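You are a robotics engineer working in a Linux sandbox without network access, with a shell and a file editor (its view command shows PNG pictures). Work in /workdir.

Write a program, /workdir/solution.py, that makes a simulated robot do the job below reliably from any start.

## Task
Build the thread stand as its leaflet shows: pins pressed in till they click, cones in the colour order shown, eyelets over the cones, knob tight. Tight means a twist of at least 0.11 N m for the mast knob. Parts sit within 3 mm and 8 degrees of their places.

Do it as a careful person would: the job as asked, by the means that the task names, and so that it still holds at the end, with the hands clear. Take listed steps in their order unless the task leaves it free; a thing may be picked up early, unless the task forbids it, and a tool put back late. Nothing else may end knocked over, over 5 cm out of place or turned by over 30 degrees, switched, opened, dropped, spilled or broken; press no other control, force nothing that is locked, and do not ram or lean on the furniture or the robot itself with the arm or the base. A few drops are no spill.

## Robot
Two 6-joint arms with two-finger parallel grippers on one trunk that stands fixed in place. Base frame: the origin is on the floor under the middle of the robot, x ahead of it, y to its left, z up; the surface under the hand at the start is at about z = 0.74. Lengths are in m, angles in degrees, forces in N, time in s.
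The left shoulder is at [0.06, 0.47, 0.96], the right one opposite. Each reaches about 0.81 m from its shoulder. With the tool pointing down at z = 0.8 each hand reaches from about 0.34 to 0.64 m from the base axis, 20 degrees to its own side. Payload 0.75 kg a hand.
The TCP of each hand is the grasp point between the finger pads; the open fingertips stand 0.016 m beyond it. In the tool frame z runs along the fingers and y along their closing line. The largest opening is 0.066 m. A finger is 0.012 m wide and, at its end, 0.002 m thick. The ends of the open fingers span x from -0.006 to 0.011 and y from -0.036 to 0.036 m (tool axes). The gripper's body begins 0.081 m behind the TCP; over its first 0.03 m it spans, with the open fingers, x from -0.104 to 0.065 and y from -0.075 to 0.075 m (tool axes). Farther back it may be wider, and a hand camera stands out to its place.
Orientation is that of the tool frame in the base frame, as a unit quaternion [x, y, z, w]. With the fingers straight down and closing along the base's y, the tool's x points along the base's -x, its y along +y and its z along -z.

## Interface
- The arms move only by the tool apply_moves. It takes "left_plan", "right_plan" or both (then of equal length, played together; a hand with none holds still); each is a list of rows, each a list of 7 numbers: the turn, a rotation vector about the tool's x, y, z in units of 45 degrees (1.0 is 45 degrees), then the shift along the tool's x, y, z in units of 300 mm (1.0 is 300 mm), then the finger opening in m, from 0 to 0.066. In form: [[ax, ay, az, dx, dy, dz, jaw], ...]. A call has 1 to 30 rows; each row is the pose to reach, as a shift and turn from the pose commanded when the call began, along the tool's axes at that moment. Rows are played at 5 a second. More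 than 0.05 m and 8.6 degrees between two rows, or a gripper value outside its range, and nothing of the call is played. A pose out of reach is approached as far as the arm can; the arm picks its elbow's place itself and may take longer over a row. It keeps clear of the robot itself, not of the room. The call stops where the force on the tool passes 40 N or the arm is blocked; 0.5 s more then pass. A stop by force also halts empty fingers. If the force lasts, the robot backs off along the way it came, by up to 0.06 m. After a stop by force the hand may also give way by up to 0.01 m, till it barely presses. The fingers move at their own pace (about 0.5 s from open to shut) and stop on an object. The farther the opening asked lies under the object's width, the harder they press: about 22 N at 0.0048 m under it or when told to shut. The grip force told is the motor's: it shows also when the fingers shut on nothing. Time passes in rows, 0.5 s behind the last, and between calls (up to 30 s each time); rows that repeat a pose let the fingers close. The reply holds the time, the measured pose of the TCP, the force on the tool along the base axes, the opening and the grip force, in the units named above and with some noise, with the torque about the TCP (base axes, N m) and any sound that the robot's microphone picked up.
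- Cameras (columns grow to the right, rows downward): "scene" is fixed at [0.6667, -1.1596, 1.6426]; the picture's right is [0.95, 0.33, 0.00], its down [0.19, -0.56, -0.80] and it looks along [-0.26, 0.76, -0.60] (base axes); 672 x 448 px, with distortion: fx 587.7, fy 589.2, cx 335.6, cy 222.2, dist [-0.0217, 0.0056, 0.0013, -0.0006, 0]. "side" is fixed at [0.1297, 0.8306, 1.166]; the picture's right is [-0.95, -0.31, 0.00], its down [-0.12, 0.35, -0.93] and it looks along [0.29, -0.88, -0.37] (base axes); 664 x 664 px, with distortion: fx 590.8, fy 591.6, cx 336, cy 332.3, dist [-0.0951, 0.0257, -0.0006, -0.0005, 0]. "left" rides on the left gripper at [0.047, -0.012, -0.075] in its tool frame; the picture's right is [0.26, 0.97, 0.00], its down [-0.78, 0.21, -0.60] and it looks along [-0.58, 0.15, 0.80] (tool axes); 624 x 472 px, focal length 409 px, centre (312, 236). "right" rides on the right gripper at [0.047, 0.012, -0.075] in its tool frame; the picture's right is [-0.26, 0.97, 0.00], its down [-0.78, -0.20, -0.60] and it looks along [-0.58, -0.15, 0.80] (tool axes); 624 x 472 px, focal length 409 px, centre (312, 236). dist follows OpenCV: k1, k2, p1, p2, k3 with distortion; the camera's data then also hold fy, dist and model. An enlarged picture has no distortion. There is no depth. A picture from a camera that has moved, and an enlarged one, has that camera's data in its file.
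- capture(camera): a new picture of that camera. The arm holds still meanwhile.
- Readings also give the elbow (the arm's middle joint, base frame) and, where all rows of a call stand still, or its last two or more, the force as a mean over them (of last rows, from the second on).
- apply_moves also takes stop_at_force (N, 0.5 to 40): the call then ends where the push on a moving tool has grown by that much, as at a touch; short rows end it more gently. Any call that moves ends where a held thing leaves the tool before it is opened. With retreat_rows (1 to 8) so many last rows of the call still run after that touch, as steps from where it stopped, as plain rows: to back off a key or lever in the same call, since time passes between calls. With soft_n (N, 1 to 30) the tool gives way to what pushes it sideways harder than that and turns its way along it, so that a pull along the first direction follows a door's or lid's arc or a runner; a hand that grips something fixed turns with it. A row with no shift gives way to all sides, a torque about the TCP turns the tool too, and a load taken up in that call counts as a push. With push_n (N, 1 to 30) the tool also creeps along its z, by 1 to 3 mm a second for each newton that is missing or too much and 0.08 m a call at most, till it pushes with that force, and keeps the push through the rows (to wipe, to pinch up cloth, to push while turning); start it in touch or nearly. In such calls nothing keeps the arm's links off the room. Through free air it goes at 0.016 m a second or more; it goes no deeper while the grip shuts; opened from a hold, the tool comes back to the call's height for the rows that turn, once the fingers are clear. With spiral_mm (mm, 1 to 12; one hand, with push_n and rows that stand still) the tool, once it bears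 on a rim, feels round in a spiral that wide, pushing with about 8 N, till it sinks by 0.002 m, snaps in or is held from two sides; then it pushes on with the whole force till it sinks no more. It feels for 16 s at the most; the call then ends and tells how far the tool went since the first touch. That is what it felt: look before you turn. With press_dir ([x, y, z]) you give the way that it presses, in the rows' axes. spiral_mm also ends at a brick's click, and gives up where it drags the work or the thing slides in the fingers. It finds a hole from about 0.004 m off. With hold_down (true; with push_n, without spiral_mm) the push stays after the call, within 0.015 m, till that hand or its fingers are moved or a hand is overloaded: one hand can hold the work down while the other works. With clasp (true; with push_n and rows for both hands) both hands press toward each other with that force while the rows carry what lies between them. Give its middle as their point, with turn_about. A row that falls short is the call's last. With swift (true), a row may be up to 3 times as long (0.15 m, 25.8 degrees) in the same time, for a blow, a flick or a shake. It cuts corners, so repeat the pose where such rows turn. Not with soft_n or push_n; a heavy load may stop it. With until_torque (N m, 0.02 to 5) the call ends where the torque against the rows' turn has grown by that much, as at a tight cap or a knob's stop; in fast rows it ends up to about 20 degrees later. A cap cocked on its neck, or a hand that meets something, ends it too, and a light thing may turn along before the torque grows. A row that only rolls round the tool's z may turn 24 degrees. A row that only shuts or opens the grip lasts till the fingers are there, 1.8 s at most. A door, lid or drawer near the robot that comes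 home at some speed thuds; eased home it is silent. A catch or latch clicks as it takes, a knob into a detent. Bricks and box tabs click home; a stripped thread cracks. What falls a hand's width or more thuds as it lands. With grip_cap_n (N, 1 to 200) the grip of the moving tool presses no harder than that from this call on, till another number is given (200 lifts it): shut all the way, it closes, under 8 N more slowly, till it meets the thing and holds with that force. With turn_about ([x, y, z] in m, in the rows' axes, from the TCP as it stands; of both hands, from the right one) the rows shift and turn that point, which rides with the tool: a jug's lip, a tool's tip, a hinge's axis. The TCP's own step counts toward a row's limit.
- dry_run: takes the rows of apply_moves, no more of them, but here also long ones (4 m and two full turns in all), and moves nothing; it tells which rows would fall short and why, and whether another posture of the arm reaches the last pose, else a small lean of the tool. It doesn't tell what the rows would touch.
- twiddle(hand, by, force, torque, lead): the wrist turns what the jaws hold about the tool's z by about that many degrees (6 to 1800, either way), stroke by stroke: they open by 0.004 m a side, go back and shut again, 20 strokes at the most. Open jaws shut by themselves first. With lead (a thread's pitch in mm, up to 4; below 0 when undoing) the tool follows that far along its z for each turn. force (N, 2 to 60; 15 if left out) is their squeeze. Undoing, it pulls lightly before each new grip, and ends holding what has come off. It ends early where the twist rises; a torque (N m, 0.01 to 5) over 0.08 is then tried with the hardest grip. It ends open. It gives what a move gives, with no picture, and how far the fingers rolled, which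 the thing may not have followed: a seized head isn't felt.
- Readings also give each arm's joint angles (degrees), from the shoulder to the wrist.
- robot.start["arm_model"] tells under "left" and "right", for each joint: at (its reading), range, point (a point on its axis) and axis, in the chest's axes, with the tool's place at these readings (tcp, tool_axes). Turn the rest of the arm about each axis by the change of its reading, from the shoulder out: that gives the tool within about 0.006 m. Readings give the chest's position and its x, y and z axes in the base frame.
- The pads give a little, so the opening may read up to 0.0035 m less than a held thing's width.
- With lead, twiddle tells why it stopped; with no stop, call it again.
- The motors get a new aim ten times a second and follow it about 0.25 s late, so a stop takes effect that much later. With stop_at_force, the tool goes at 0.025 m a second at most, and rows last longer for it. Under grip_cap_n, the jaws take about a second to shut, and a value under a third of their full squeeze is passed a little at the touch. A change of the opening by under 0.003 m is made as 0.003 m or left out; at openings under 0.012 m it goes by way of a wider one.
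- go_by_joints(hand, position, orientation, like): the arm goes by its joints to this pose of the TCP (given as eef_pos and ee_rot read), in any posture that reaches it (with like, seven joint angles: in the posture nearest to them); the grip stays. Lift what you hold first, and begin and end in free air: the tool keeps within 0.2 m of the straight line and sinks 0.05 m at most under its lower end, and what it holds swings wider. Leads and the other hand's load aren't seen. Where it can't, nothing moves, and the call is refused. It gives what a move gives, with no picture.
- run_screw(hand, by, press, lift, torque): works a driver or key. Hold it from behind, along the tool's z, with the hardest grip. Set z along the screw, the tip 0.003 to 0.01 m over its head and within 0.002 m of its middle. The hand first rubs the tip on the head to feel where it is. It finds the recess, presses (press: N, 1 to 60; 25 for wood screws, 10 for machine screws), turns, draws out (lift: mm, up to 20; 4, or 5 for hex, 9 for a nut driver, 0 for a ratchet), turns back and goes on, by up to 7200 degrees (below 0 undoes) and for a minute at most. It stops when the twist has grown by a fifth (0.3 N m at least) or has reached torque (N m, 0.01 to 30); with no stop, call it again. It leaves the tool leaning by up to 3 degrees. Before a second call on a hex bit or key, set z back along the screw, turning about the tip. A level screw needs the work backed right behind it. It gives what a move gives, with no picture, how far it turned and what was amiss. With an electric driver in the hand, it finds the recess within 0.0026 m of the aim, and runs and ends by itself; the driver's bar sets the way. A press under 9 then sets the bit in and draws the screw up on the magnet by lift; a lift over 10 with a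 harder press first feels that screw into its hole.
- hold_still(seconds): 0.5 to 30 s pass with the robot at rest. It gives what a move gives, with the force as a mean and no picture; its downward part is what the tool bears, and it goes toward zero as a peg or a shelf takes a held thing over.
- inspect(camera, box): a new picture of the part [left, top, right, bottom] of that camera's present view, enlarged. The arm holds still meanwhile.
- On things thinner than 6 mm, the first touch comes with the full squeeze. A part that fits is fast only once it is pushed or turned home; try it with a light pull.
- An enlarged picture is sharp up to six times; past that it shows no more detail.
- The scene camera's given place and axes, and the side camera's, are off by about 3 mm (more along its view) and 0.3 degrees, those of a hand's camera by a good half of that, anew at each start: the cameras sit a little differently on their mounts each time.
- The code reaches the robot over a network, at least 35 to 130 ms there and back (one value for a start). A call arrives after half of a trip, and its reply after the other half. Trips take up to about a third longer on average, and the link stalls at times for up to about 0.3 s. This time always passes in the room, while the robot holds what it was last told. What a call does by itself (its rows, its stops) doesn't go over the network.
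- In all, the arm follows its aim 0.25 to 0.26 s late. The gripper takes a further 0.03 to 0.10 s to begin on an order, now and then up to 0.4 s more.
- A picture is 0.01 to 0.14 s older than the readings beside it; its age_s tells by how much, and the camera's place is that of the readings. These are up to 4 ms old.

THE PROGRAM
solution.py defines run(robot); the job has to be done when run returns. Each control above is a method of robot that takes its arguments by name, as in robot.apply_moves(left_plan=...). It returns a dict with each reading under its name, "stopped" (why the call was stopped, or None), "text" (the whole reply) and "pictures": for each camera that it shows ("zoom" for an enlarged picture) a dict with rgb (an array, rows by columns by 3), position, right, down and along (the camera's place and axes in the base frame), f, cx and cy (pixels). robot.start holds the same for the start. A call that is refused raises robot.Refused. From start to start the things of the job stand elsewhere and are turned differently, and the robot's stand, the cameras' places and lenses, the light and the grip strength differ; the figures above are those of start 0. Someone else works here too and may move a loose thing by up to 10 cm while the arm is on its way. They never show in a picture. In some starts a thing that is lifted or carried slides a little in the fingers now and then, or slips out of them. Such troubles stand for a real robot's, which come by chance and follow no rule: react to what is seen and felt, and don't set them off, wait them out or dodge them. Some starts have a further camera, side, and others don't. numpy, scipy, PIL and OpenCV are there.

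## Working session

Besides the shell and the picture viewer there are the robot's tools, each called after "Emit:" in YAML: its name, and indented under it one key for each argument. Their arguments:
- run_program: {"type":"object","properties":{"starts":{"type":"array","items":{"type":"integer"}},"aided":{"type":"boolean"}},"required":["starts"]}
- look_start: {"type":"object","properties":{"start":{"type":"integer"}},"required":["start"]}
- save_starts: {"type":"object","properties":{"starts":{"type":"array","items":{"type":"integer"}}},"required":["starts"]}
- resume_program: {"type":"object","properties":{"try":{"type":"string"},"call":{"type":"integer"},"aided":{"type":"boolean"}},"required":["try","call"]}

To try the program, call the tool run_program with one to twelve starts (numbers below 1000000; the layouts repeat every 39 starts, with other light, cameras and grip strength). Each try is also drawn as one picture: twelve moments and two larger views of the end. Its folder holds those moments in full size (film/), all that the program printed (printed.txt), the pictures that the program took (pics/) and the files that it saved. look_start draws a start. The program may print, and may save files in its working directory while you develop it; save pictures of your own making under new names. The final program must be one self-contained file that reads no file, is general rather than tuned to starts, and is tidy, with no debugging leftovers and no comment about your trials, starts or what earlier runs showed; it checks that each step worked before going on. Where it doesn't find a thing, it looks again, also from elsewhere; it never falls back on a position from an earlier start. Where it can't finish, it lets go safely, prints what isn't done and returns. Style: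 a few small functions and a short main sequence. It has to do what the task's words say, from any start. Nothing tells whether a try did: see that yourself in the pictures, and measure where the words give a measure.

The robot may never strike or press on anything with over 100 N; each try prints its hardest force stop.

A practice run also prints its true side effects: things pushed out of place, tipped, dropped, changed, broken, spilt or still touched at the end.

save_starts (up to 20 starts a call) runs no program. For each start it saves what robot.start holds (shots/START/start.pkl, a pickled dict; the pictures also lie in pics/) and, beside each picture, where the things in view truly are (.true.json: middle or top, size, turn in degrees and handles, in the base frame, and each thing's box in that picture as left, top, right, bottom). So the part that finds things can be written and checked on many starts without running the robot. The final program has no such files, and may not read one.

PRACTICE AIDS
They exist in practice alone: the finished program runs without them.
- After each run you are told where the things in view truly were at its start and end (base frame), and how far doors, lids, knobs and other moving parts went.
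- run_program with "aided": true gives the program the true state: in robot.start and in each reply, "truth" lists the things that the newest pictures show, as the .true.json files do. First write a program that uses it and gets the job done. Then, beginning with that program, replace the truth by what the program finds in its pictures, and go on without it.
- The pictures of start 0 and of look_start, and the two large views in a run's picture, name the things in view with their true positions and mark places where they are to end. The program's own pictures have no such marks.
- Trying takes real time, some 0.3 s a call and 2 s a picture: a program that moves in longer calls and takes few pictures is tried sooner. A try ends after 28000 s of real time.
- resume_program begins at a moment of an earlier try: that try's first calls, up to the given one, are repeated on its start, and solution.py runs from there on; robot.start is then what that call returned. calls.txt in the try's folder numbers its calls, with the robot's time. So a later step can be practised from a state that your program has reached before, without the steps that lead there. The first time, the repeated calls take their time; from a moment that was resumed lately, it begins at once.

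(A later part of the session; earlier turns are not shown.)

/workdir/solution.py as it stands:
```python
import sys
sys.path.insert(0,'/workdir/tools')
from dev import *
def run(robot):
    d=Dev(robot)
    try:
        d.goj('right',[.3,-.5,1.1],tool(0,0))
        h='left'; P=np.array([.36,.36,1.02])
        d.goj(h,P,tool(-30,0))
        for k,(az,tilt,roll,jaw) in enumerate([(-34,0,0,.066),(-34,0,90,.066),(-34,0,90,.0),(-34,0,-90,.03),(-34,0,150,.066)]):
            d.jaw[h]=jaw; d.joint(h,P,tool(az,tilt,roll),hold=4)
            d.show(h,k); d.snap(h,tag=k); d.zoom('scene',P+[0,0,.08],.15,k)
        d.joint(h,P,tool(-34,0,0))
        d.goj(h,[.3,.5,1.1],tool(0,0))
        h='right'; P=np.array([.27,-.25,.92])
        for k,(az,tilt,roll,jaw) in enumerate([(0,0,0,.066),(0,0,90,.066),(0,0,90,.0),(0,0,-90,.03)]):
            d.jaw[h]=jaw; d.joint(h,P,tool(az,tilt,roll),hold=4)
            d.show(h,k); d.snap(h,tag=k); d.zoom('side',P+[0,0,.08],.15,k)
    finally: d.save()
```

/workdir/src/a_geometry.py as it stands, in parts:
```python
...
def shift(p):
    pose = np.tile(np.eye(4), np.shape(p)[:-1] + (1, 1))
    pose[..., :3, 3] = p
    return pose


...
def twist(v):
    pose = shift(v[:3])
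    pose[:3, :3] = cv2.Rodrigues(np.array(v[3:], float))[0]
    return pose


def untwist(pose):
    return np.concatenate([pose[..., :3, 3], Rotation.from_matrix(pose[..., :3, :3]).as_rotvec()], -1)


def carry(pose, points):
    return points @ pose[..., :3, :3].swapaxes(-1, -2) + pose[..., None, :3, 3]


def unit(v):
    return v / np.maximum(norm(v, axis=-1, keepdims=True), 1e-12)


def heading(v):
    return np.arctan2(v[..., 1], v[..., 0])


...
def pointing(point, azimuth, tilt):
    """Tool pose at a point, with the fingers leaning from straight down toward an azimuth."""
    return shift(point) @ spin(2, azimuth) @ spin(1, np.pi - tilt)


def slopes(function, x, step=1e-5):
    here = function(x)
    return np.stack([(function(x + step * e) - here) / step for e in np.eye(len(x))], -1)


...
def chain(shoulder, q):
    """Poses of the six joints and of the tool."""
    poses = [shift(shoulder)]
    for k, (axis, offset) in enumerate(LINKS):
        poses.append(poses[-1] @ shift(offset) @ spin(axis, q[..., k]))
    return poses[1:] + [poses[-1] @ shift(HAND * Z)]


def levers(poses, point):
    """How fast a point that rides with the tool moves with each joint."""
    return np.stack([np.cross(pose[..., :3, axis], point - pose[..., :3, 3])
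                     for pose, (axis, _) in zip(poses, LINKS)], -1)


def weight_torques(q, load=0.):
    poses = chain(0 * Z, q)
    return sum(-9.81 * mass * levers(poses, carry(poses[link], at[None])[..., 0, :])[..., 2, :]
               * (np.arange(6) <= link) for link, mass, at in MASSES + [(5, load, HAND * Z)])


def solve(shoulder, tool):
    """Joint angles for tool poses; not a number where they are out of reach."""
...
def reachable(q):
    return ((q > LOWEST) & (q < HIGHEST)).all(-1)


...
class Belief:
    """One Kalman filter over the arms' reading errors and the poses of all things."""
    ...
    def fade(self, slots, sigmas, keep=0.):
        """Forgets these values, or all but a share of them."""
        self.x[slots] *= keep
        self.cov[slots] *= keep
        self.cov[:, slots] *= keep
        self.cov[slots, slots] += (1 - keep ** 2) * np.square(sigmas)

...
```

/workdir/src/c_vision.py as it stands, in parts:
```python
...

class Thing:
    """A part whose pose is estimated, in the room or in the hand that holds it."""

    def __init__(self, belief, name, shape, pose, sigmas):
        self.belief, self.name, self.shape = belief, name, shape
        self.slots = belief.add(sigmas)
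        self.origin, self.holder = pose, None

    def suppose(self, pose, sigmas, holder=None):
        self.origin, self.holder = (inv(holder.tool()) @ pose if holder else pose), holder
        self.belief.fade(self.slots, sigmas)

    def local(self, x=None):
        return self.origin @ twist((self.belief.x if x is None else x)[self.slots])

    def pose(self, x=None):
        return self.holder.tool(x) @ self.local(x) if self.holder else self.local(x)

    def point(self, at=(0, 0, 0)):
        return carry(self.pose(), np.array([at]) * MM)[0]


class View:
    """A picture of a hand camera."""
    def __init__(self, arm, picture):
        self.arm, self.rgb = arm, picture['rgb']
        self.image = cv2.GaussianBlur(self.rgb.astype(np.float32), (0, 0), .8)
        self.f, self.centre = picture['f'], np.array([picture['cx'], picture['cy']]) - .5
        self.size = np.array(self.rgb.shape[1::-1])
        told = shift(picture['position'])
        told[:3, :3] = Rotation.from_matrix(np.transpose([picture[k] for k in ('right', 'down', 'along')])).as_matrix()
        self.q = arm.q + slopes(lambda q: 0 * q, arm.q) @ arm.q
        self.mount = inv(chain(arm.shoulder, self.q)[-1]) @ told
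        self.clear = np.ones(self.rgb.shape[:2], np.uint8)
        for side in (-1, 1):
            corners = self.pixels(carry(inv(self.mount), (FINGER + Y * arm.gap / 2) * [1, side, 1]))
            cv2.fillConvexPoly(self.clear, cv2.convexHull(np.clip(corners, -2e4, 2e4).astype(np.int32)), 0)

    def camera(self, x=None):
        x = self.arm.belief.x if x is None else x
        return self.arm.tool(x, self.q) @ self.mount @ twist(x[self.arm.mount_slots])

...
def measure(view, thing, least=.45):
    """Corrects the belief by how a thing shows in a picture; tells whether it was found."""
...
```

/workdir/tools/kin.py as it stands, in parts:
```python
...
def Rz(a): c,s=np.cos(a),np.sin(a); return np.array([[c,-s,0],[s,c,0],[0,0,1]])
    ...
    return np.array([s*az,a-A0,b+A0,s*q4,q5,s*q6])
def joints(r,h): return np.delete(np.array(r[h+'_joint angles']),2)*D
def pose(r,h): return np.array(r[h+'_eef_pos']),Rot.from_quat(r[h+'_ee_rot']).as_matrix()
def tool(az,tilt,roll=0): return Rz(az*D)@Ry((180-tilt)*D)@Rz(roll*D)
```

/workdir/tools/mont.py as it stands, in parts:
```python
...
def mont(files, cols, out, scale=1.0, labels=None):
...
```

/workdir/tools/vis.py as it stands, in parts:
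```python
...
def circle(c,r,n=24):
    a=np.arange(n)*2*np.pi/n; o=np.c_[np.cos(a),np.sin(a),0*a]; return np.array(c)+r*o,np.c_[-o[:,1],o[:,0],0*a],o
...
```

```bash
cd /workdir/src
python - <<'E'
s=open('c_vision.py').read()
s=s.replace("""        told = shift(picture['position'])
        told[:3, :3] = Rotation.from_matrix(np.transpose([picture[k] for k in ('right', 'down', 'along')])).as_matrix()
        self.q = arm.q + slopes(lambda q: 0 * q, arm.q) @ arm.q
        self.mount = inv(chain(arm.shoulder, self.q)[-1]) @ told
""","""        self.q = solve(arm.shoulder, camera_pose(picture) @ inv(arm.mount))
""").replace("carry(inv(self.mount),","carry(inv(arm.mount),").replace("self.q) @ self.mount @","self.q) @ self.arm.mount @")
s=s.replace('''class Thing:''','''def camera_pose(picture):
    pose = shift(picture['position'])
    pose[:3, :3] = Rotation.from_matrix(np.transpose([picture[k] for k in ('right', 'down', 'along')])).as_matrix()
    return pose


class Thing:''')
open('c_vision.py','w').write(s)
E
cat > d_arm.py <<'E'


# -------------------------------------------------------------------- arms

OPEN = .066
STIFFNESS = np.array([43, 300, 227, 37, 37, 10.4])
SAG = np.array([0, .78, .25, 1, .8, 1]) / np.array([43, 265, 227, 37, 37, 10.4])
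FRICTION = np.array([.3, .75, .55, .15, .15, .45]) * DEG
DRIFT = np.full(6, .04 * DEG)


def fill(low, high, radius):
    """Balls (x, y, z, radius) that fill a box given in mm."""
    rows = [np.linspace(a + radius, b - radius, int(np.ceil((b - a - 2 * radius) / (1.5 * radius))) + 1)
            for a, b in zip(low, high)]
    return np.array([[*p, radius] for p in product(*rows)]) * MM


FINGER_BALLS = np.r_[np.array([[x * a, y, z, r] for x in (-1, 1) for a, y, z, r in
                               [(3.5, 1.5, 13.5, 3), (5, 3, 5, 4), (7, 4.5, -5, 5), (9.5, 6.5, -16, 7),
                                (13, 9, -28, 9), (17, 12, -42, 12)]]) * MM, fill((-28, 0, -74), (28, 42, -48), 13)]
HAND_BALLS = np.r_[fill((-30, -77, -96), (30, 77, -68), 14), fill((-38, -36, -235), (34, 36, -90), 36),
                   fill((-116, -27, -131), (-36, 27, -85), 16), fill((40, -24, -92), (66, 24, -68), 11)]


class Arm:
    """One arm. Its joint angles are the true ones as far as they are known, unless called readings."""

    def __init__(self, robot, belief, side):
        self.robot, self.belief, self.side, self.shoulder = robot, belief, side, SHOULDERS[side]
        self.signs = np.array([1, 1, 1, 1, 1, 1] if side == 'right' else [-1, 1, 1, -1, 1, -1])
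        self.offset_slots, self.drift_slots = belief.add(np.full(6, 1.5 * DEG)), belief.add(DRIFT)
        self.flex_slots = belief.add(np.array([0, .1, .25, .3, .3, .3]) * DEG)
        self.mount_slots = belief.add(np.repeat([1.2 * MM, .2 * DEG], 3))
        self.slots = np.r_[self.offset_slots, self.drift_slots, self.flex_slots, self.mount_slots]
        self.jaw, self.load, self.held = OPEN, 0., None
        self.take(robot.start)
        self.mount = inv(self.read_pose) @ camera_pose(robot.start['pictures'][side])
        self.friction, self.way = FRICTION.copy(), np.zeros(6)
        self.doubt = np.tile(np.eye(2), (6, 1, 1)) * (FRICTION[:, None, None] / 4) ** 2
        self.aim = self.reading.copy()
        self.doubt[:, 0, 0] += DEG ** 2

    def take(self, reply):
        self.reply, self.gap = reply, reply[self.side + '_finger_gap']
        self.read_pose = shift(reply[self.side + '_eef_pos'])
        self.read_pose[:3, :3] = Rotation.from_quat(reply[self.side + '_ee_rot']).as_matrix()
        q = np.delete(reply[self.side + '_joint angles'], 2) * DEG * self.signs
        poses = chain(self.shoulder, q)
        self.reading = q + np.linalg.pinv(levers(poses, poses[-1][:3, 3])) @ (self.read_pose - poses[-1])[:3, 3]
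        self.force = np.array(reply.get(self.side + '_mean force', reply[self.side + '_contact_force']))

    def error(self, q, x=None):
        x = self.belief.x if x is None else x
        return x[self.offset_slots] + x[self.drift_slots] + x[self.flex_slots] * weight_torques(q, self.load)

    def joints(self, x=None, reading=None):
        reading = self.reading if reading is None else reading
        return reading + self.error(reading, x)

    def tool(self, x=None, reading=None):
        return chain(self.shoulder, self.joints(x, reading))[-1]

    def sag(self, q):
        return SAG * weight_torques(q, self.load)

    def send(self, aims, **options):
        """Plays motor aims as rows, up to a stop; returns how many calls' rows were played in full."""
        for first in range(0, len(aims), 30):
            part = aims[first:first + 30]
            steps = untwist(inv(chain(self.shoulder, self.aim)[-1]) @ chain(self.shoulder, part)[-1])
            rows = np.c_[steps[:, 3:] / (45 * DEG), steps[:, :3] / .3, np.full(len(part), self.jaw)]
            before, self.aim = self.reading, part[-1].copy()
            self.take(self.robot.apply_moves(**{self.side + '_plan': rows.tolist()}, **options))
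            self.belief.fade(self.drift_slots, DRIFT, np.exp(-norm(self.reading - before) / .4))
            if self.reply['stopped'] or 'push_n' in options:
                self.aim, self.way = self.reading - self.sag(self.reading), np.zeros(6)
                self.doubt[:, 0, 0] += (2 * DEG) ** 2
            if self.reply['stopped']:
                return False
        return True

    def follow(self, path, push=0 * Z, pace=1., rest=1, free=True, **options):
        """Moves through joint angles with sag and friction made up for, pushing with a force at the end."""
        path = np.vstack([self.joints(), path])
        wanted = path - self.error(path - self.error(path))
        wanted[0] = self.reading
        wanted = in_rows(self.shoulder, wanted, pace)
        ways = np.tanh(np.diff(wanted, axis=0) / (.02 * DEG))
        poses = chain(self.shoulder, path[-1])
        aims = wanted[1:] - self.sag(wanted[1:]) + ways * self.friction + push @ levers(poses, poses[-1][:3, 3]) / STIFFNESS
        aims = in_rows(self.shoulder, np.vstack([self.aim, aims]), 1.08, thin=False)[1:]
        moved = self.reading
        arrived = self.send(np.vstack([aims] + [aims[-1]] * rest), **options)
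        LAG(self, wanted, ways, arrived and free)  # dev
        if arrived and free:
            self.learn(ways[-1], self.reading - moved, norm(np.diff(wanted, axis=0), axis=1).sum())
        return arrived

    def learn(self, way, moved, travel):
        """Updates the motors' aim and the friction from where the joints came to rest."""
        self.doubt[:, 0, 0] += (.04 * DEG) ** 2 + (.3 * DEG) ** 2 * min(travel, 1)
        lag = self.reading - self.sag(self.reading) - self.aim
        for k in range(6):
            if abs(way[k]) > .9:
                row, surprise = np.array([1, -way[k]]), lag[k] + way[k] * self.friction[k]
                if moved[k] * way[k] > .03 * DEG or surprise * way[k] < 0:
                    gain = self.doubt[k] @ row / (row @ self.doubt[k] @ row + (.17 * DEG) ** 2)
                    self.aim[k] += gain[0] * surprise
                    self.friction[k] += gain[1] * surprise
                    self.doubt[k] -= np.outer(gain, row @ self.doubt[k])

    def line(self, goal, start=None):
        """Joint angles along the straight way to a tool pose."""
        start = self.tool() if start is None else start
        step = untwist(inv(start) @ goal)
        count = int(max(norm(step[:3]) / .01, norm(step[3:]) / (3 * DEG))) + 1
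        return solve(self.shoulder, np.array([start @ twist(step * (k + 1) / count) for k in range(count)]))

    def slide(self, goal, **options):
        return self.follow(self.line(goal), **options)

    def settle(self, goal, within=.8 * MM, at=0 * Z, tries=5):
        """Nudges the tool until a point that rides with it is where it would be at the goal."""
        for _ in range(tries):
            if norm(carry(goal - self.tool(), at[None])) < within:
                break
            self.follow(solve(self.shoulder, goal), rest=0)

    def grip(self, opening, **options):
        self.jaw = float(np.clip(opening, 0, OPEN))
        self.send(np.array([self.aim]), **options)

    def snap(self, box=None):
        if box is None:
            return View(self, self.robot.capture(camera=self.side)['pictures'][self.side])
        return View(self, self.robot.inspect(camera=self.side, box=[float(v) for v in box])['pictures']['zoom'])


def in_rows(shoulder, path, pace, thin=True):
    """Spreads a path of joint angles into steps that one row may take."""
    tools = chain(shoulder, path)[-1]
    steps = untwist(inv(tools[:-1]) @ tools[1:])
    sizes = np.maximum.reduce([norm(steps[:, :3], axis=1) / .04, norm(steps[:, 3:], axis=1) / (7 * DEG),
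                               np.abs(np.diff(path, axis=0)).max(1) / (7 * DEG)]) / pace + 1e-9
    marks = np.r_[0, np.cumsum(sizes if thin else np.ceil(sizes))]
    at = np.linspace(0, marks[-1], int(np.ceil(marks[-1])) + 1)
    return np.stack([np.interp(at, marks, column) for column in path.T], -1)
E
cat > dev.py <<'E'
# development hooks (never part of the final file)
import pickle, os, time
np.set_printoptions(precision=3, suppress=True, linewidth=170)
_st = dict(n=0, last=None, lag=[], save=True, verbose=True)
def TRACE(view, uv, met, w): _st['last'] = (view, uv, met, w)
def NOTE(thing, share, change, after, least):
    last, _st['last'] = _st['last'], None
    if last is None or change is None:
        if _st['verbose']: print('   fit', thing.name, 'not in view')
        return
    view, uv, met, w = last; _st['n'] += 1
    if _st['verbose']: print(f"   fit {_st['n']} {view.arm.side[0]} {thing.name} share {share:.2f} n {len(uv)} w {norm(w):.1f} d {(change[:3]/MM).round(1)} {(change[3:]/DEG).round(1)} sd {(np.sqrt(np.diag(after))/np.repeat([MM,DEG],3)).round(2)}", '' if share >= least else 'FAIL')
    if _st['save']:
        im = view.rgb[..., ::-1].copy()
        for p, m in zip(uv, met): cv2.circle(im, (int(p[0]*16), int(p[1]*16)), 14, (0, 255, 0) if m > .5 else (0, 0, 255), -1, cv2.LINE_AA, 4)
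        cv2.putText(im, f"{_st['n']} {thing.name} {share:.2f}", (4, 465), 0, .7, (0, 255, 255), 2)
        os.makedirs('fits', exist_ok=True); cv2.imwrite(f"fits/{_st['n']:03d}.jpg", im)
def LAG(arm, wanted, ways, ok): _st['lag'].append((arm.side, wanted[-1], ways[-1], wanted[-1]-wanted[-2], arm.reading.copy(), arm.aim.copy(), arm.friction.copy(), ok, arm.force.copy(), arm.load))
def SHOW(arm, tag='', goal=None):
    r = arm.reply; T = arm.tool()
    print(f"{r['time_s']:.1f} {arm.side[0]} {tag} p {(T[:3,3]/MM).round(1)}", '' if goal is None else f"err {((T-goal)[:3,3]/MM).round(1)} {(untwist(T@inv(goal))[3:]/DEG).round(1)}", 'F', arm.force, 'M', r[arm.side+'_moment'], 'gap', arm.gap, r[arm.side+'_finger_force'], r['stopped'] or '', {k: v for k, v in r.items() if not k.startswith(('left', 'right', 'chest')) and k not in ('text', 'pictures', 'truth', 'time_s', 'stopped')} or '')
def TRUTH(reply, name): return [t for t in reply.get('truth', []) if name in t['name']]
def FIXED(robot, cam, P, half):
    pic = robot.start['pictures'][cam] if cam in robot.start.get('pictures', {}) else robot.capture(camera=cam)['pictures'][cam]
    Q = carry(inv(camera_pose(pic)), np.array([P], float))[0]; u, v = Q[:2]/Q[2]*pic['f']+[pic['cx'], pic['cy']]
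    H, W = pic['rgb'].shape[:2]; k = half*pic['f']/Q[2]
    return robot.inspect(camera=cam, box=[float(x) for x in (max(0, u-k*W/H), max(0, v-k), min(W, u+k*W/H), min(H, v+k))])
E
cat > ../build.py <<'E'
import sys, glob
final = sys.argv[1] == 'final'
text = ''.join(open(f).read() for f in sorted(glob.glob('/workdir/src/?_*.py')))
if final:
    text = ''.join(l for l in text.splitlines(True) if not l.rstrip().endswith('# dev'))
else:
    text += '\n\n' + open('/workdir/src/dev.py').read()
    for f in sys.argv[1:]:
        if f != 'dev': text += '\n\n' + open(f).read()
open('/workdir/solution.py', 'w').write(text)
compile(text, 'solution.py', 'exec'); print(len(text.splitlines()), 'lines')
E
cat > ../exp/e1.py <<'E'
def go(arm, T, **kw):
    q = solve(arm.shoulder, T); assert reachable(q), q/DEG
    q0 = arm.joints(); arm.follow(q0+(q-q0)*np.linspace(0,1,20)[1:,None], **kw)
def gaze(arm, P, dist, az, tilt, px=(0,-.3)):
    T = pointing(0*Z, az*DEG, tilt*DEG); C = T@arm.mount
    return shift(np.array(P)-carry(C, unit(np.array([[*px,1.]]))*dist)[0])@T
def radial(arm,P): return heading(np.array(P)-arm.shoulder)/DEG
def zoom(arm, P, half):
    Q = carry(inv(arm.tool()@arm.mount), np.array([P]))[0]; u,v = Q[:2]/Q[2]*408.7+[312,236]; k=max(half*408.7/Q[2],40)
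    return arm.snap([max(0,u-k*1.32),max(0,v-k),min(624,u+k*1.32),min(472,v+k)])
def run(robot):
    B = Belief(); L, R = Arm(robot,B,'left'), Arm(robot,B,'right')
    base = Thing(B,'base',BASE,shift([.497,.0835,TABLE]),[.008,.008,1e-5,1e-5,1e-5,.02])
    log=[]
    def keep(v,tag): log.append((tag,v.rgb,v.f,v.centre,v.camera(),v.arm.side,v.arm.gap))
    try:
        P=base.point((10,0,18))
        for arm in (L,R):
            other = R if arm is L else L
            go(other, pointing(other.shoulder+[.28,0,.12],0,0))
            a=radial(arm,P)
            for dist,az,tilt in [(.33,a,0),(.25,a,-10 if arm is L else 10),(.25,a+25,20),(.22,a-25,30),(.3,0,15),(.2,a,40)]:
                T=gaze(arm,P,dist,az,tilt)
                if not reachable(solve(arm.shoulder,T)): print('skip',dist,az,tilt); continue
                go(arm,T); SHOW(arm,'view',T)
                v=arm.snap(); measure(v,base); keep(v,'base')
                for k in range(3): arm.settle(T,0,tries=1); SHOW(arm,'  settle',T)
            print('base',B.x[base.slots], 'off',B.x[arm.offset_slots]/DEG,'flex',B.x[arm.flex_slots]/DEG,'mount',B.x[arm.mount_slots]/np.repeat([MM,DEG],3),'fr',arm.friction/DEG)
            if arm is L:
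                for tag,Q,dist,tilt,half in [('peg',base.point((60,-129,25)),.2,40,.02),('socket',base.point((60,0,18)),.2,15,.02),('hole',base.point((0,129,18)),.15,0,.012),('bobbin',[.371,.159,.745],.12,0,.02),('bobbin',[.371,.159,.745],.12,30,.02),('bar',[.357,.411,.746],.3,-30,.16),('bar',[.357,.411,.746],.16,-20,.03),('cone',[.488,.326,.8],.25,0,.075),('cone',[.488,.326,.8],.25,35,.075)]:
                    T=gaze(arm,Q,dist,radial(arm,Q),tilt)
                    if not reachable(solve(arm.shoulder,T)): print('skip',tag); continue
                    go(arm,shift(Z*max(0,.92-T[2,3]))@T); go(arm,T); keep(zoom(arm,Q,half),tag); go(arm,shift(Z*max(0,.92-T[2,3]))@T)
        for tag,Q,dist,tilt,half in [('pad',[.343,-.264,.744],.16,0,.04),('holder',[.357,-.364,.76],.18,10,.035),('pin',[.585,-.14,.81],.22,35,.06),('pintop',[.585,-.14,.845],.13,30,.012),('rack',[.585,-.24,.8],.36,15,.15),('masttop',[.584,-.34,.955],.14,45,.025),('masttop',[.584,-.34,.955],.14,5,.025)]:
            T=gaze(arm,Q,dist,radial(arm,Q),tilt)
            if not reachable(solve(arm.shoulder,T)): print('skip',tag); continue
            go(arm,shift(Z*max(0,.92-T[2,3]))@T); go(arm,T); keep(zoom(arm,Q,half),tag)
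            if tag=='rack': go(arm,shift([-.05,0,.05])@T)
    finally: pickle.dump(log,open('log.pkl','wb')); pickle.dump(_st['lag'],open('lag.pkl','wb'))
E
cd ..; python build.py exp/e1.py
```

```text
592 lines
```

Emit:
run_program:
  starts: [4]
  aided: true

```text
start 4: the program ran to its end; ended at 112 s after 91 calls; force stops 0; side effects: none; picture: runs/010_start4/film.png
truly, at the start (base frame, m): felt pad middle [0.394, -0.128, 0.744], turned -2.0 degrees; cone holder middle [0.357, -0.364, 0.759], turned 176.0 degrees; overlock cone middle [0.57, 0.494, 0.795], turned 160.0 degrees; felt pad middle [0.486, -0.156, 0.744], turned -103.0 degrees; cone holder middle [0.499, -0.321, 0.759], turned -17.0 degrees; overlock cone middle [0.479, 0.507, 0.795], turned 115.0 degrees; felt pad middle [0.341, 0.017, 0.744], turned 157.0 degrees; cone holder middle [0.448, -0.397, 0.759], turned -106.0 degrees; overlock cone middle [0.584, 0.396, 0.795], turned -32.0 degrees; felt pad middle [0.343, -0.264, 0.744], turned -21.0 degrees; cone holder middle [0.318, -0.132, 0.759], turned 64.0 degrees; overlock cone middle [0.488, 0.326, 0.795], turned 96.0 degrees; mast middle [0.584, -0.34, 0.856], turned -90.0 degrees; guide bar middle [0.357, 0.411, 0.746], turned -81.0 degrees; wound bobbin middle [0.371, 0.159, 0.745], turned 111.0 degrees; spool pin middle [0.585, -0.14, 0.795], turned -90.0 degrees
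truly, at the end (base frame, m): felt pad middle [0.394, -0.128, 0.744], turned -2.0 degrees; cone holder middle [0.357, -0.364, 0.759], turned 176.0 degrees; overlock cone middle [0.57, 0.494, 0.795], turned 160.0 degrees; felt pad middle [0.486, -0.156, 0.744], turned -103.0 degrees; cone holder middle [0.499, -0.321, 0.759], turned -17.0 degrees; overlock cone middle [0.479, 0.507, 0.795], turned 115.0 degrees; felt pad middle [0.341, 0.017, 0.744], turned 157.0 degrees; cone holder middle [0.448, -0.397, 0.759], turned -106.0 degrees; overlock cone middle [0.584, 0.396, 0.795], turned -32.0 degrees; felt pad middle [0.343, -0.264, 0.744], turned -21.0 degrees; cone holder middle [0.318, -0.132, 0.759], turned 64.0 degrees; overlock cone middle [0.488, 0.326, 0.795], turned 96.0 degrees; mast middle [0.584, -0.34, 0.856], turned -90.0 degrees; guide bar middle [0.357, 0.411, 0.746], turned -81.0 degrees; wound bobbin middle [0.371, 0.159, 0.745], turned 111.0 degrees; spool pin middle [0.585, -0.14, 0.795], turned -90.0 degrees
39003998415 40
base [-0.007  0.003  0.    -0.     0.     0.005] off [ 0.341  0.547  0.099  0.007  1.177 -1.545] flex [ 0.    -0.014 -0.046  0.055  0.086  0.001] mount [ 0.102  0.202 -0.521 -0.14   0.005 -0.033] fr [0.282 0.64  0.509 0.152 0.133 0.307]
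skip bobbin
skip 0.33 51.07607082680378 0
skip 0.25 51.07607082680378 10
72.2 r view p [480.9  10.6 907.5] err [ 3.4 10.2 11.9] [ 1.4 -0.1  0. ] F [-9.3 -9.5 -1.8] M [0.07, 0.01, -0.08] gap 0.0659 0.0  
   fit 5 r base share 0.98 n 130 w 2.7 d [0.6 0.5 5.2] [ 0.6  2.2 -3.6] sd [0.13 0.25 0.35 0.08 0.17 0.08] 
73.3 r   settle p [483.3   1.5 895.3] err [ 5.9  1.1 -0.3] [ 0.6 -0.5 -0.5] F [10.7  9.5  0.2] M [0.01, 0.05, 0.09] gap 0.0659 0.0  
74.1 r   settle p [480.   -1.7 895.4] err [ 2.5 -2.2 -0.2] [ 0.1 -0.1 -0.1] F [ 9.6  8.6 -0.1] M [-0.07, 0.01, -0.04] gap 0.0659 0.1  
74.9 r   settle p [477.4  -2.1 894.2] err [-0.1 -2.6 -1.5] [-0.4  0.4  0.2] F [ 3.3  1.  -0.3] M [0.01, -0.08, 0.08] gap 0.0659 0.0  
78.2 r view p [425.2  52.7 859.7] err [-0.4  2.3  0.9] [ 0.3 -0.6  0.6] F [ 6.4 10.  -1.2] M [-0.04, 0.08, 0.02] gap 0.0659 0.1  
   fit 6 r base share 0.98 n 108 w 1.4 d [ 1.  -0.4  0.9] [-0.1  0.1 -0.1] sd [0.18 0.08 0.17 0.1  0.08 0.1 ] 
79.2 r   settle p [424.7  46.9 856. ] err [-0.9 -3.5 -2.9] [-0.9  0.2  0.1] F [ 3.2  5.9 -2.9] M [0.06, -0.06, -0.01] gap 0.0659 0.0  
80.0 r   settle p [425.   48.1 856.5] err [-0.7 -2.3 -2.4] [-0.5  0.1  0. ] F [ 0.6  1.3 -0.7] M [-0.15, 0.01, 0.03] gap 0.0659 0.0  
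80.8 r   settle p [425.   48.2 856.6] err [-0.7 -2.2 -2.3] [-0.5  0.1  0. ] F [-1.3 -3.6 -0.7] M [-0.04, -0.03, 0.07] gap 0.0659 0.0  
skip 0.3 0 15
83.1 r view p [451.4  20.2 836.1] err [2.2 1.4 4.1] [ 0.7 -0.2 -0.5] F [ 4.7  6.1 -1.8] M [-0.08, 0.09, -0.02] gap 0.0659 0.1  
   fit 7 r base share 0.99 n 97 w 1.2 d [0.1 0.9 0. ] [-0.   0.   0.1] sd [0.19 0.2  0.19 0.05 0.08 0.07] 
84.1 r   settle p [448.9  17.1 832.7] err [-0.3 -1.7  0.8] [ 0.1 -0.2  0.1] F [ 3.3  1.9 -0.8] M [0.04, -0.04, 0.04] gap 0.0659 0.2  
85.0 r   settle p [447.5  16.8 831.8] err [-1.7 -2.  -0.1] [-0.1  0.4 -0.2] F [0.7 0.2 0.7] M [0.0, -0.01, 0.07] gap 0.0659 0.0  
85.8 r   settle p [448.2  16.5 832. ] err [-1.  -2.2 -0. ] [-0.2  0.1 -0.3] F [-0.3 -2.3  0.8] M [-0.11, 0.04, 0.05] gap 0.0659 0.0  
base [-0.006  0.006  0.    -0.     0.     0.009] off [ 0.571  0.638  0.352 -0.909 -1.168 -3.563] flex [ 0.    -0.017 -0.05   0.125  0.003  0.004] mount [-0.22  -0.461 -0.596 -0.082  0.052 -0.034] fr [ 0.303  0.437 -0.013  0.154  0.178  0.381]
```

```bash
cd /workdir; head -28 runs/010_start4/printed.txt | cut -c1-150; python - <<'E'
import pickle,numpy as np,sys
sys.path.insert(0,'tools'); from mont import mont
log=pickle.load(open('runs/010_start4/log.pkl','rb'))
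L=[e for e in log if e[0]!='base']
mont([e[1][...,::-1].copy() for e in L],4,'view/a.png',.75,labels=[e[0] for e in L])
E
```

```text
5.1 l view p [ 453.6  110.8 1004.7] err [ 3.4 -0.9 12.5] [-1.2 -1.   0.1] F [-8.8  7.5 -3.8] M [-0.01, 0.01, 0.07] gap 0.0659 0.1  
   fit 1 l base share 1.00 n 133 w 1.3 d [-3.1 -7.7  4.2] [-1.  -0.9 -1.6] sd [0.17 0.11 0.42 0.12 0.3  0.06] 
6.2 l   settle p [448.4 110.3 990.8] err [-1.9 -1.5 -1.4] [ 0.1  0.2 -0.2] F [ 3.  -3.5  3.2] M [0.06, -0.02, 0.09] gap 0.0659 0.0  
7.0 l   settle p [448.9 110.3 996.5] err [-1.3 -1.5  4.3] [-0.5 -0.6 -0.2] F [ 5.7 -5.8  1.2] M [-0.01, 0.12, -0.07] gap 0.0659 0.1  
7.8 l   settle p [449.4 112.4 996.2] err [-0.8  0.6  4. ] [-0.4 -0.3  0. ] F [-5.8  4.9 -3. ] M [0.03, -0.08, -0.06] gap 0.0659 0.0  
skip 0.25 -40.848439003998415 -10
10.1 l view p [417.3 100.2 891.7] err [-3.3  1.4 -3.8] [ 0.1  0.5 -0.3] F [ 4.7 -5.5 -1.5] M [0.02, 0.07, -0.03] gap 0.0659 0.1  
   fit 2 l base share 0.99 n 141 w 1.1 d [ 0.1 -0.8  0.6] [ 0.2 -0.1 -0.1] sd [0.14 0.09 0.16 0.07 0.09 0.05] 
11.1 l   settle p [422.1 100.6 897.3] err [1.4 1.8 1.8] [-0.  -0.1 -0.1] F [-4.4  4.4  0.1] M [-0.08, 0.05, 0.1] gap 0.0659 0.1  
11.9 l   settle p [422.4  99.1 898.5] err [1.8 0.3 3. ] [-0.1 -0.2  0.4] F [-4.3  5.4  0.4] M [0.13, 0.03, -0.06] gap 0.0659 0.0  
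12.8 l   settle p [421.1  98.4 896.9] err [ 0.5 -0.4  1.4] [-0.1 -0.  -0. ] F [ 0.7 -0.9  2.2] M [0.09, -0.02, 0.06] gap 0.0659 0.2  
16.6 l view p [464.  161.6 854.6] err [-1.6  1.1 -4.2] [0.2 0.2 0.9] F [ 5.7 -3.8 -2. ] M [0.05, 0.05, 0.02] gap 0.0659 0.1  
   fit 3 l base share 0.95 n 125 w 1.2 d [0.5 0.5 0.1] [ 0.1 -0.3  0.2] sd [0.13 0.2  0.2  0.05 0.1  0.07] 
17.6 l   settle p [464.1 159.2 858.8] err [-1.5 -1.2  0. ] [-0.   0.1 -0.2] F [-1.2  0.  -3.7] M [-0.05, -0.02, 0.06] gap 0.0659 0.1  
18.5 l   settle p [467.2 160.2 860.8] err [ 1.5 -0.2  2. ] [-0.2 -0.1  0.3] F [-5.1  2.6  2.2] M [0.01, 0.03, -0.01] gap 0.0659 0.0  
19.3 l   settle p [465.7 160.2 859. ] err [ 0.1 -0.3  0.2] [-0.  -0.2 -0.3] F [ 0.8 -0.8  3.1] M [0.03, 0.06, 0.0] gap 0.0659 0.1  
23.5 l view p [404.1  70.3 945.8] err [0.1 0.  2.1] [ 0.2 -0.3 -0.5] F [-4.4  7.5 -1.2] M [-0.01, 0.05, -0.07] gap 0.0659 0.0  
   fit 4 l base share 0.99 n 176 w 0.4 d [0.1 0.2 0. ] [ 0.  0. -0.] sd [0.11 0.09 0.13 0.06 0.08 0.05] 
24.5 l   settle p [404.   69.7 942.8] err [ 0.  -0.6 -0.9] [-0.1 -0.1 -0.1] F [ 0.7 -1.7  2.1] M [0.13, -0.02, -0.05] gap 0.0659 0.1  
25.4 l   settle p [404.8  70.5 947.6] err [0.9 0.2 3.9] [-0.   0.2  0.2] F [-2.8  2.8 -2.9] M [-0.01, -0.03, 0.06] gap 0.0659 0.1  
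26.2 l   settle p [404.9  70.1 943.7] err [ 1.  -0.2  0. ] [-0.3  0.1  0.1] F [ 6.  -6.5  0.8] M [0.05, 0.09, -0.07] gap 0.0659 0.0  
skip 0.2 -40.848439003998415 40
base [-0.007  0.003  0.    -0.     0.     0.005] off [ 0.341  0.547  0.099  0.007  1.177 -1.545] flex [ 0.    -0.014 -0.046  0.055  0.086  0.001] moun
skip bobbin
skip 0.33 51.07607082680378 0
skip 0.25 51.07607082680378 10
72.2 r view p [480.9  10.6 907.5] err [ 3.4 10.2 11.9] [ 1.4 -0.1  0. ] F [-9.3 -9.5 -1.8] M [0.07, 0.01, -0.08] gap 0.0659 0.0  
   fit 5 r base share 0.98 n 130 w 2.7 d [0.6 0.5 5.2] [ 0.6  2.2 -3.6] sd [0.13 0.25 0.35 0.08 0.17 0.08] 
```

View /workdir/view/a.png

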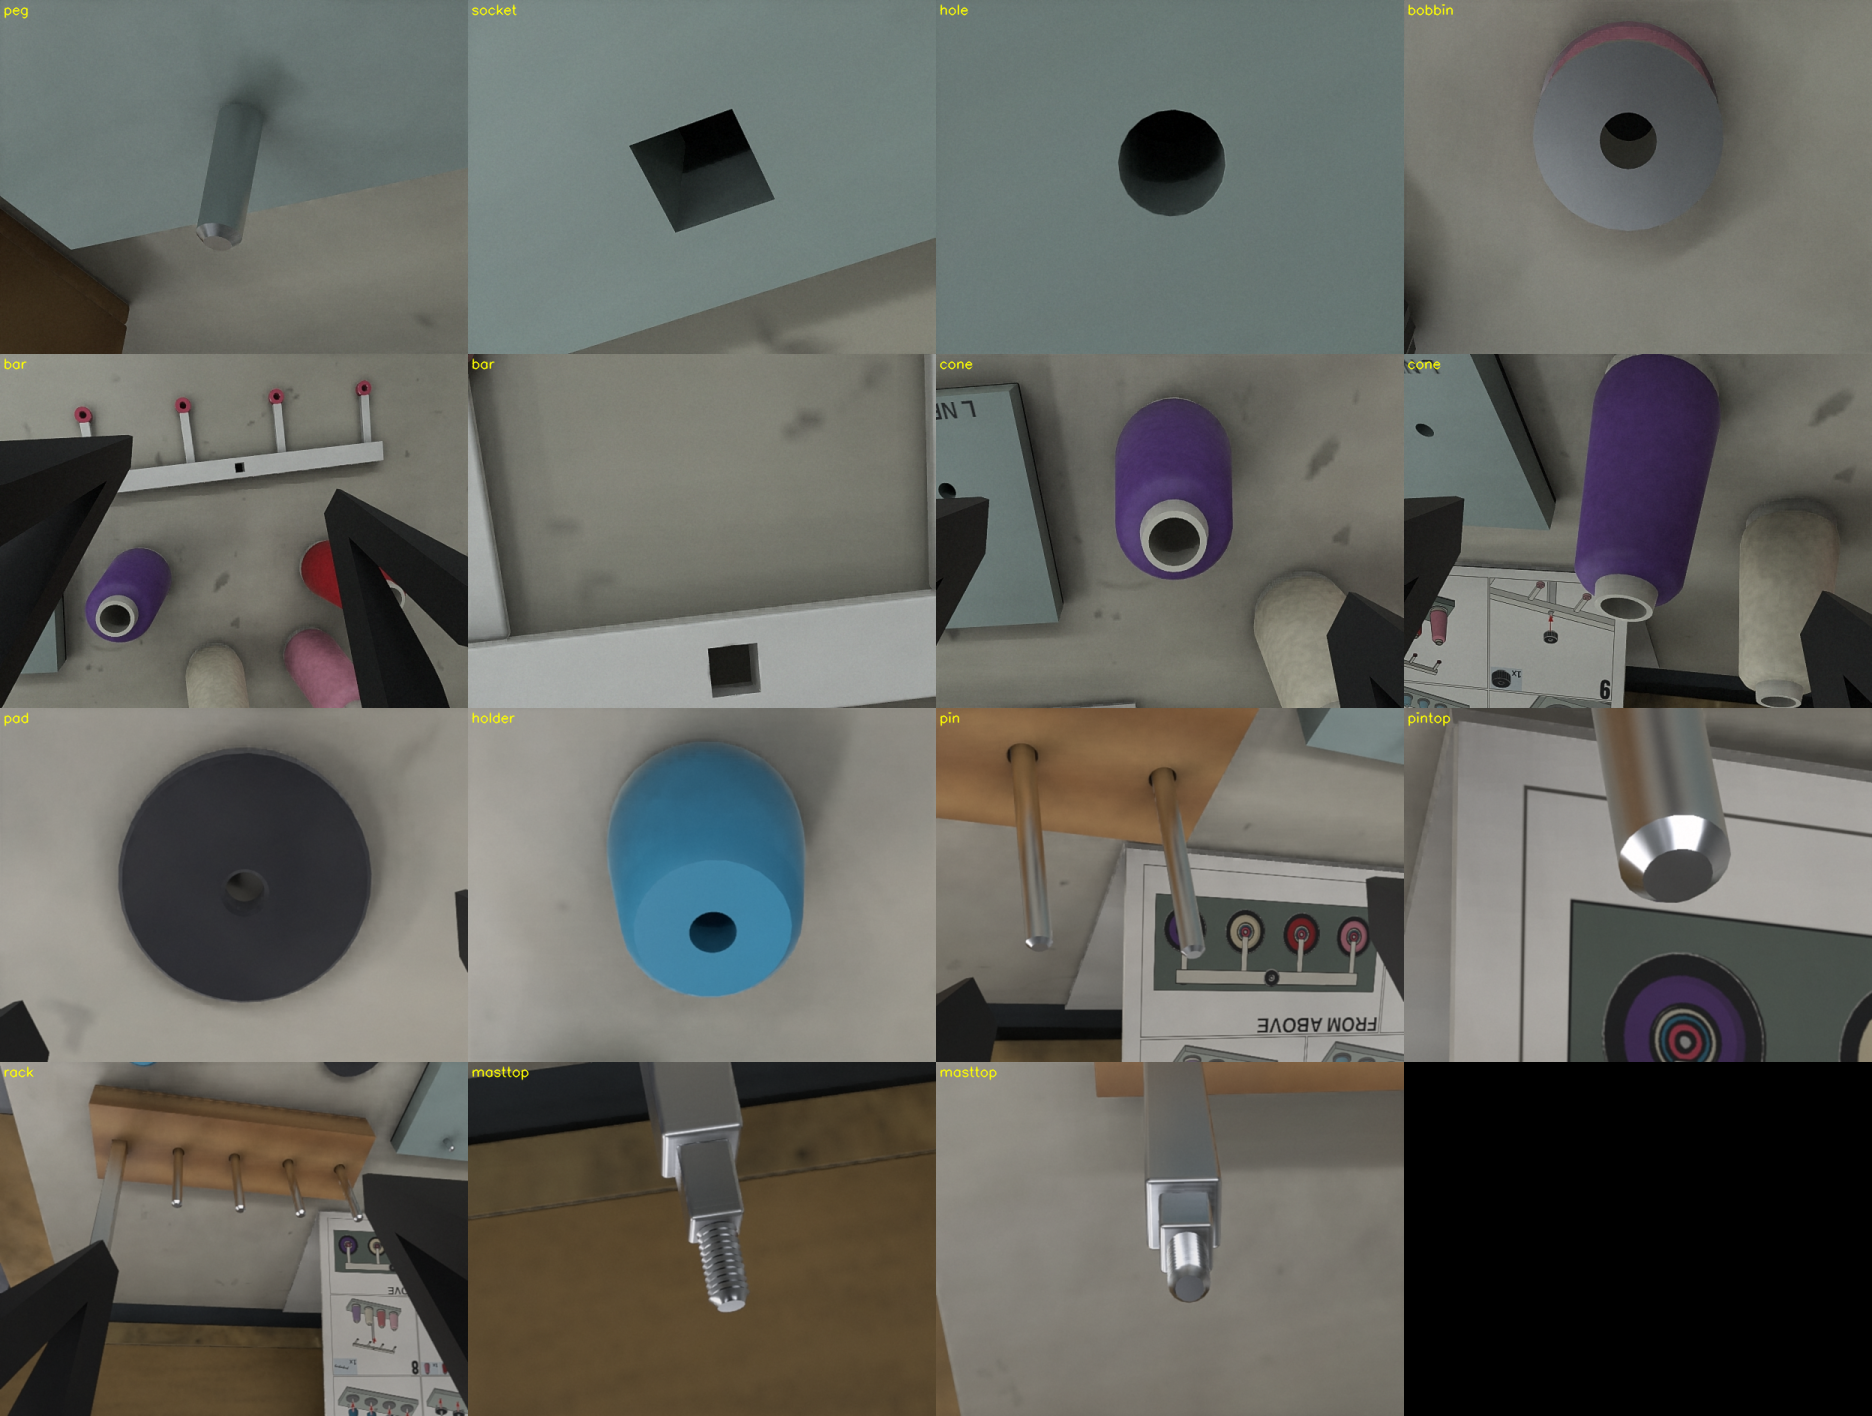

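```bash
cd /workdir; python - <<'E'
import sys,pickle; sys.path.insert(0,'tools')
from vis import *
np.set_printoptions(precision=2,suppress=True,linewidth=220)
rec=pickle.load(open('runs/008_start4/rec.pkl','rb'))
R=[r for r in rec if r[0]=='right' and r[1]=='a']; t=Rz(15*D)[:,1]
print('tangential err',np.array([(r[5]-r[9][0])@t*1e3 for r in R]))
print('z',np.array([(r[5]-r[9][0])[2]*1e3 for r in R]))
R=[r for r in rec if r[0]=='left' and r[1]=='b']
print('roll +-2: tang',np.array([(r[5]-r[9][0])@Rz(-15*D)[:,1]*1e3 for r in R]))
print('q6',np.array([(r[4]-r[3])[5]/D for r in R]))
rec=pickle.load(open('runs/007_start4/rec.pkl','rb'))
R=[r for r in rec if r[0]=='left' and r[1]=='a']
print('waist .07',np.array([(r[5]-r[9][0])@Rz(-15*D)[:,1]*1e3 for r in R]))
R=[r for r in rec if r[0]=='right' and r[1]=='a']
print('q6 .15',np.array([(r[4]-r[3])[5]/D for r in R]))
R=[r for r in rec if r[0]=='right' and r[1]=='b']
print('down 1mm',np.array([(r[5]-r[9][0])[2]*1e3 for r in R]))
E
```

```text
tangential err [-0.15 -0.36 -0.52 -0.87 -1.1  -1.4  -1.67 -1.9  -2.13 -1.92 -2.24 -2.45 -2.07 -2.3  -2.6  -2.23 -2.45 -2.66 -2.98 -3.19 -2.86 -3.06 -3.39 -2.88 -2.43 -2.63 -2.86 -2.33 -2.32 -2.41 -2.71 -2.06 -2.24 -2.47 -2.67 -2.19
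 -1.98 -1.24 -1.44 -1.64 -1.57 -1.27 -0.97 -0.67 -0.37 -0.07  0.26  0.56  0.86  1.14  1.44  1.74  2.04  2.34  2.54  2.81  3.02  3.32  2.55  2.85  3.03  1.94  2.21  2.44  2.74  2.48  2.35  2.57  2.87  3.17]
z [-8.8 -8.8 -8.6 -8.6 -8.5 -8.5 -8.6 -8.5 -8.4 -8.2 -8.2 -8.1 -8.5 -8.4 -8.4 -8.2 -8.2 -8.1 -8.1 -8.1 -8.2 -8.2 -8.2 -8.4 -7.9 -7.8 -7.8 -8.1 -8.1 -8.  -8.  -8.2 -8.2 -8.2 -8.1 -7.9 -7.9 -8.  -8.  -8.  -7.8 -7.9 -7.9
 -7.9 -8.  -8.  -8.1 -8.1 -8.1 -8.2 -8.2 -8.2 -8.2 -8.2 -8.2 -8.2 -8.1 -8.1 -8.2 -8.2 -8.2 -8.2 -8.3 -8.4 -8.5 -8.5 -8.6 -8.7 -8.8 -8.8]
roll +-2: tang [ 0.3   0.29  0.46  0.87  0.46  0.62  0.59  0.58  0.31  0.25 -0.25 -0.06 -0.37  0.11  0.21  0.14  0.14 -0.1  -0.1   0.61 -0.06  0.45  0.45 -0.89 -0.82 -0.07 -0.17  0.34  0.12  0.3   0.32  0.03 -0.09  0.05 -0.13 -0.15
 -0.17  0.3  -0.31 -0.02]
q6 [-0.7  0.1 -0.5  0.5 -0.3  0.5 -0.3  0.5 -0.2  0.3 -0.7  0.2 -0.3  0.7 -0.3  0.5 -0.2  0.4 -0.5  0.2 -0.4  0.5 -0.5  0.2 -0.8  0.6 -0.3  0.8 -0.4  0.7 -0.4  0.6 -0.3  0.5 -0.4  0.4 -0.4  0.6 -0.5  0.3]
waist .07 [ 0.23  0.76  1.28  1.27  1.68  2.16  1.9   2.11  1.49  1.82  2.25  2.68  2.8   3.33  3.75  3.56  2.48  2.94  2.76  3.27  2.17  2.62  3.17  3.23  2.9   3.35  3.78  4.03  4.51  3.87  3.11  2.56  1.96  1.29  0.74  0.29
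  0.15  0.01 -0.05 -0.09 -0.64 -0.74 -1.29 -1.75 -1.59 -1.63 -0.68 -0.5  -0.4   0.56]
q6 .15 [ 0.05 -0.1  -0.25 -0.2  -0.35 -0.5  -0.35 -0.5  -0.45 -0.4  -0.55 -0.5  -0.65 -0.7  -0.05 -0.2  -0.35 -0.4  -0.55 -0.7  -0.85 -0.4  -0.55 -0.7  -0.75 -0.2  -0.35 -0.5  -0.45 -0.6  -0.45 -0.2  -0.05  0.1   0.15  0.3
  0.25  0.4   0.55  0.7   0.15  0.3   0.15  0.3   0.45  0.5   0.65  0.3   0.35  0.5 ]
down 1mm [ -7.3  -6.5  -5.7  -5.4  -5.7  -5.1  -5.3  -5.9  -5.   -5.2  -6.1  -6.8  -7.4  -6.5  -6.4  -6.9  -7.9  -7.   -6.5  -6.   -6.9  -6.3  -5.5  -4.8  -5.3  -5.   -5.5  -4.7  -3.8  -3.9  -5.5  -6.7  -7.8  -8.9 -10.  -10.9
 -11.5 -12.4 -13.2 -13.4 -13.5 -13.2 -12.6 -12.8 -12.  -12.7 -12.4 -12.1 -13.  -13.3]
```

```bash
cd /workdir; cat > exp/e2.py <<'E'
def run(robot):
    B = Belief(); arms=[Arm(robot,B,'left'), Arm(robot,B,'right')]; rec=[]; rng=np.random.default_rng(int(abs(robot.start['left_eef_pos'][0])*1e4))
    print('wall', time.time()%10000)
    def both(paths,tag):
        kw={}
        for a,P in zip(arms,paths):
            st=untwist(inv(chain(a.shoulder,a.aim)[-1])@chain(a.shoulder,P)[-1]); kw[a.side+'_plan']=np.c_[st[:,3:]/(45*DEG),st[:,:3]/.3,np.full(len(P),OPEN)].tolist()
        r=robot.apply_moves(**kw)
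        for a,P in zip(arms,paths):
            a.take(r); rec.append((a.side,tag,P[-1].copy(),P[-1]-a.aim,a.reading.copy(),a.force.copy())); a.aim=P[-1].copy()
    def pick(a):
        while 1:
            s=1 if a.side=='left' else -1
            az=s*rng.uniform(-8,15)*DEG; r=rng.uniform(.3,.68); T=pointing(a.shoulder*[1,1,0]+[r*np.cos(az),r*np.sin(az),rng.uniform(1.03,1.08)],az+rng.uniform(-.4,.4),rng.uniform(0,70)*DEG); q=solve(a.shoulder,T)
            if reachable(q) and T[0,3]<.66: return q
    for a in arms[::-1]:
        T=pointing(a.shoulder+[.35,0,.1],0,.3); r=robot.go_by_joints(hand=a.side,position=T[:3,3].tolist(),orientation=Rotation.from_matrix(T[:3,:3]).as_quat().tolist()); a.aim=solve(a.shoulder,T)
    try:
        for k in range(12):
            Q=[pick(a) for a in arms]; n=max(len(in_rows(a.shoulder,a.aim+(q-a.aim)*np.linspace(0,1,20)[:,None],.8)) for a,q in zip(arms,Q)); n=min(n+2,29)
            both([np.vstack([a.aim+(q-a.aim)*np.linspace(0,1,n+1)[1:,None],q]) for a,q in zip(arms,Q)],'far')
            S=[rng.choice([-1,1],6)*(2*FRICTION+.6*DEG) for a in arms]
            for j in range(2):
                both([np.array([q-s]) for q,s in zip(Q,S)],'back'); both([np.array([q]*(1+j)) for q in Q],'forth%d'%j)
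    finally: pickle.dump(rec,open('rec.pkl','wb')); print('wall', time.time()%10000)
E
python build.py exp/e2.py
```

```text
578 lines
```

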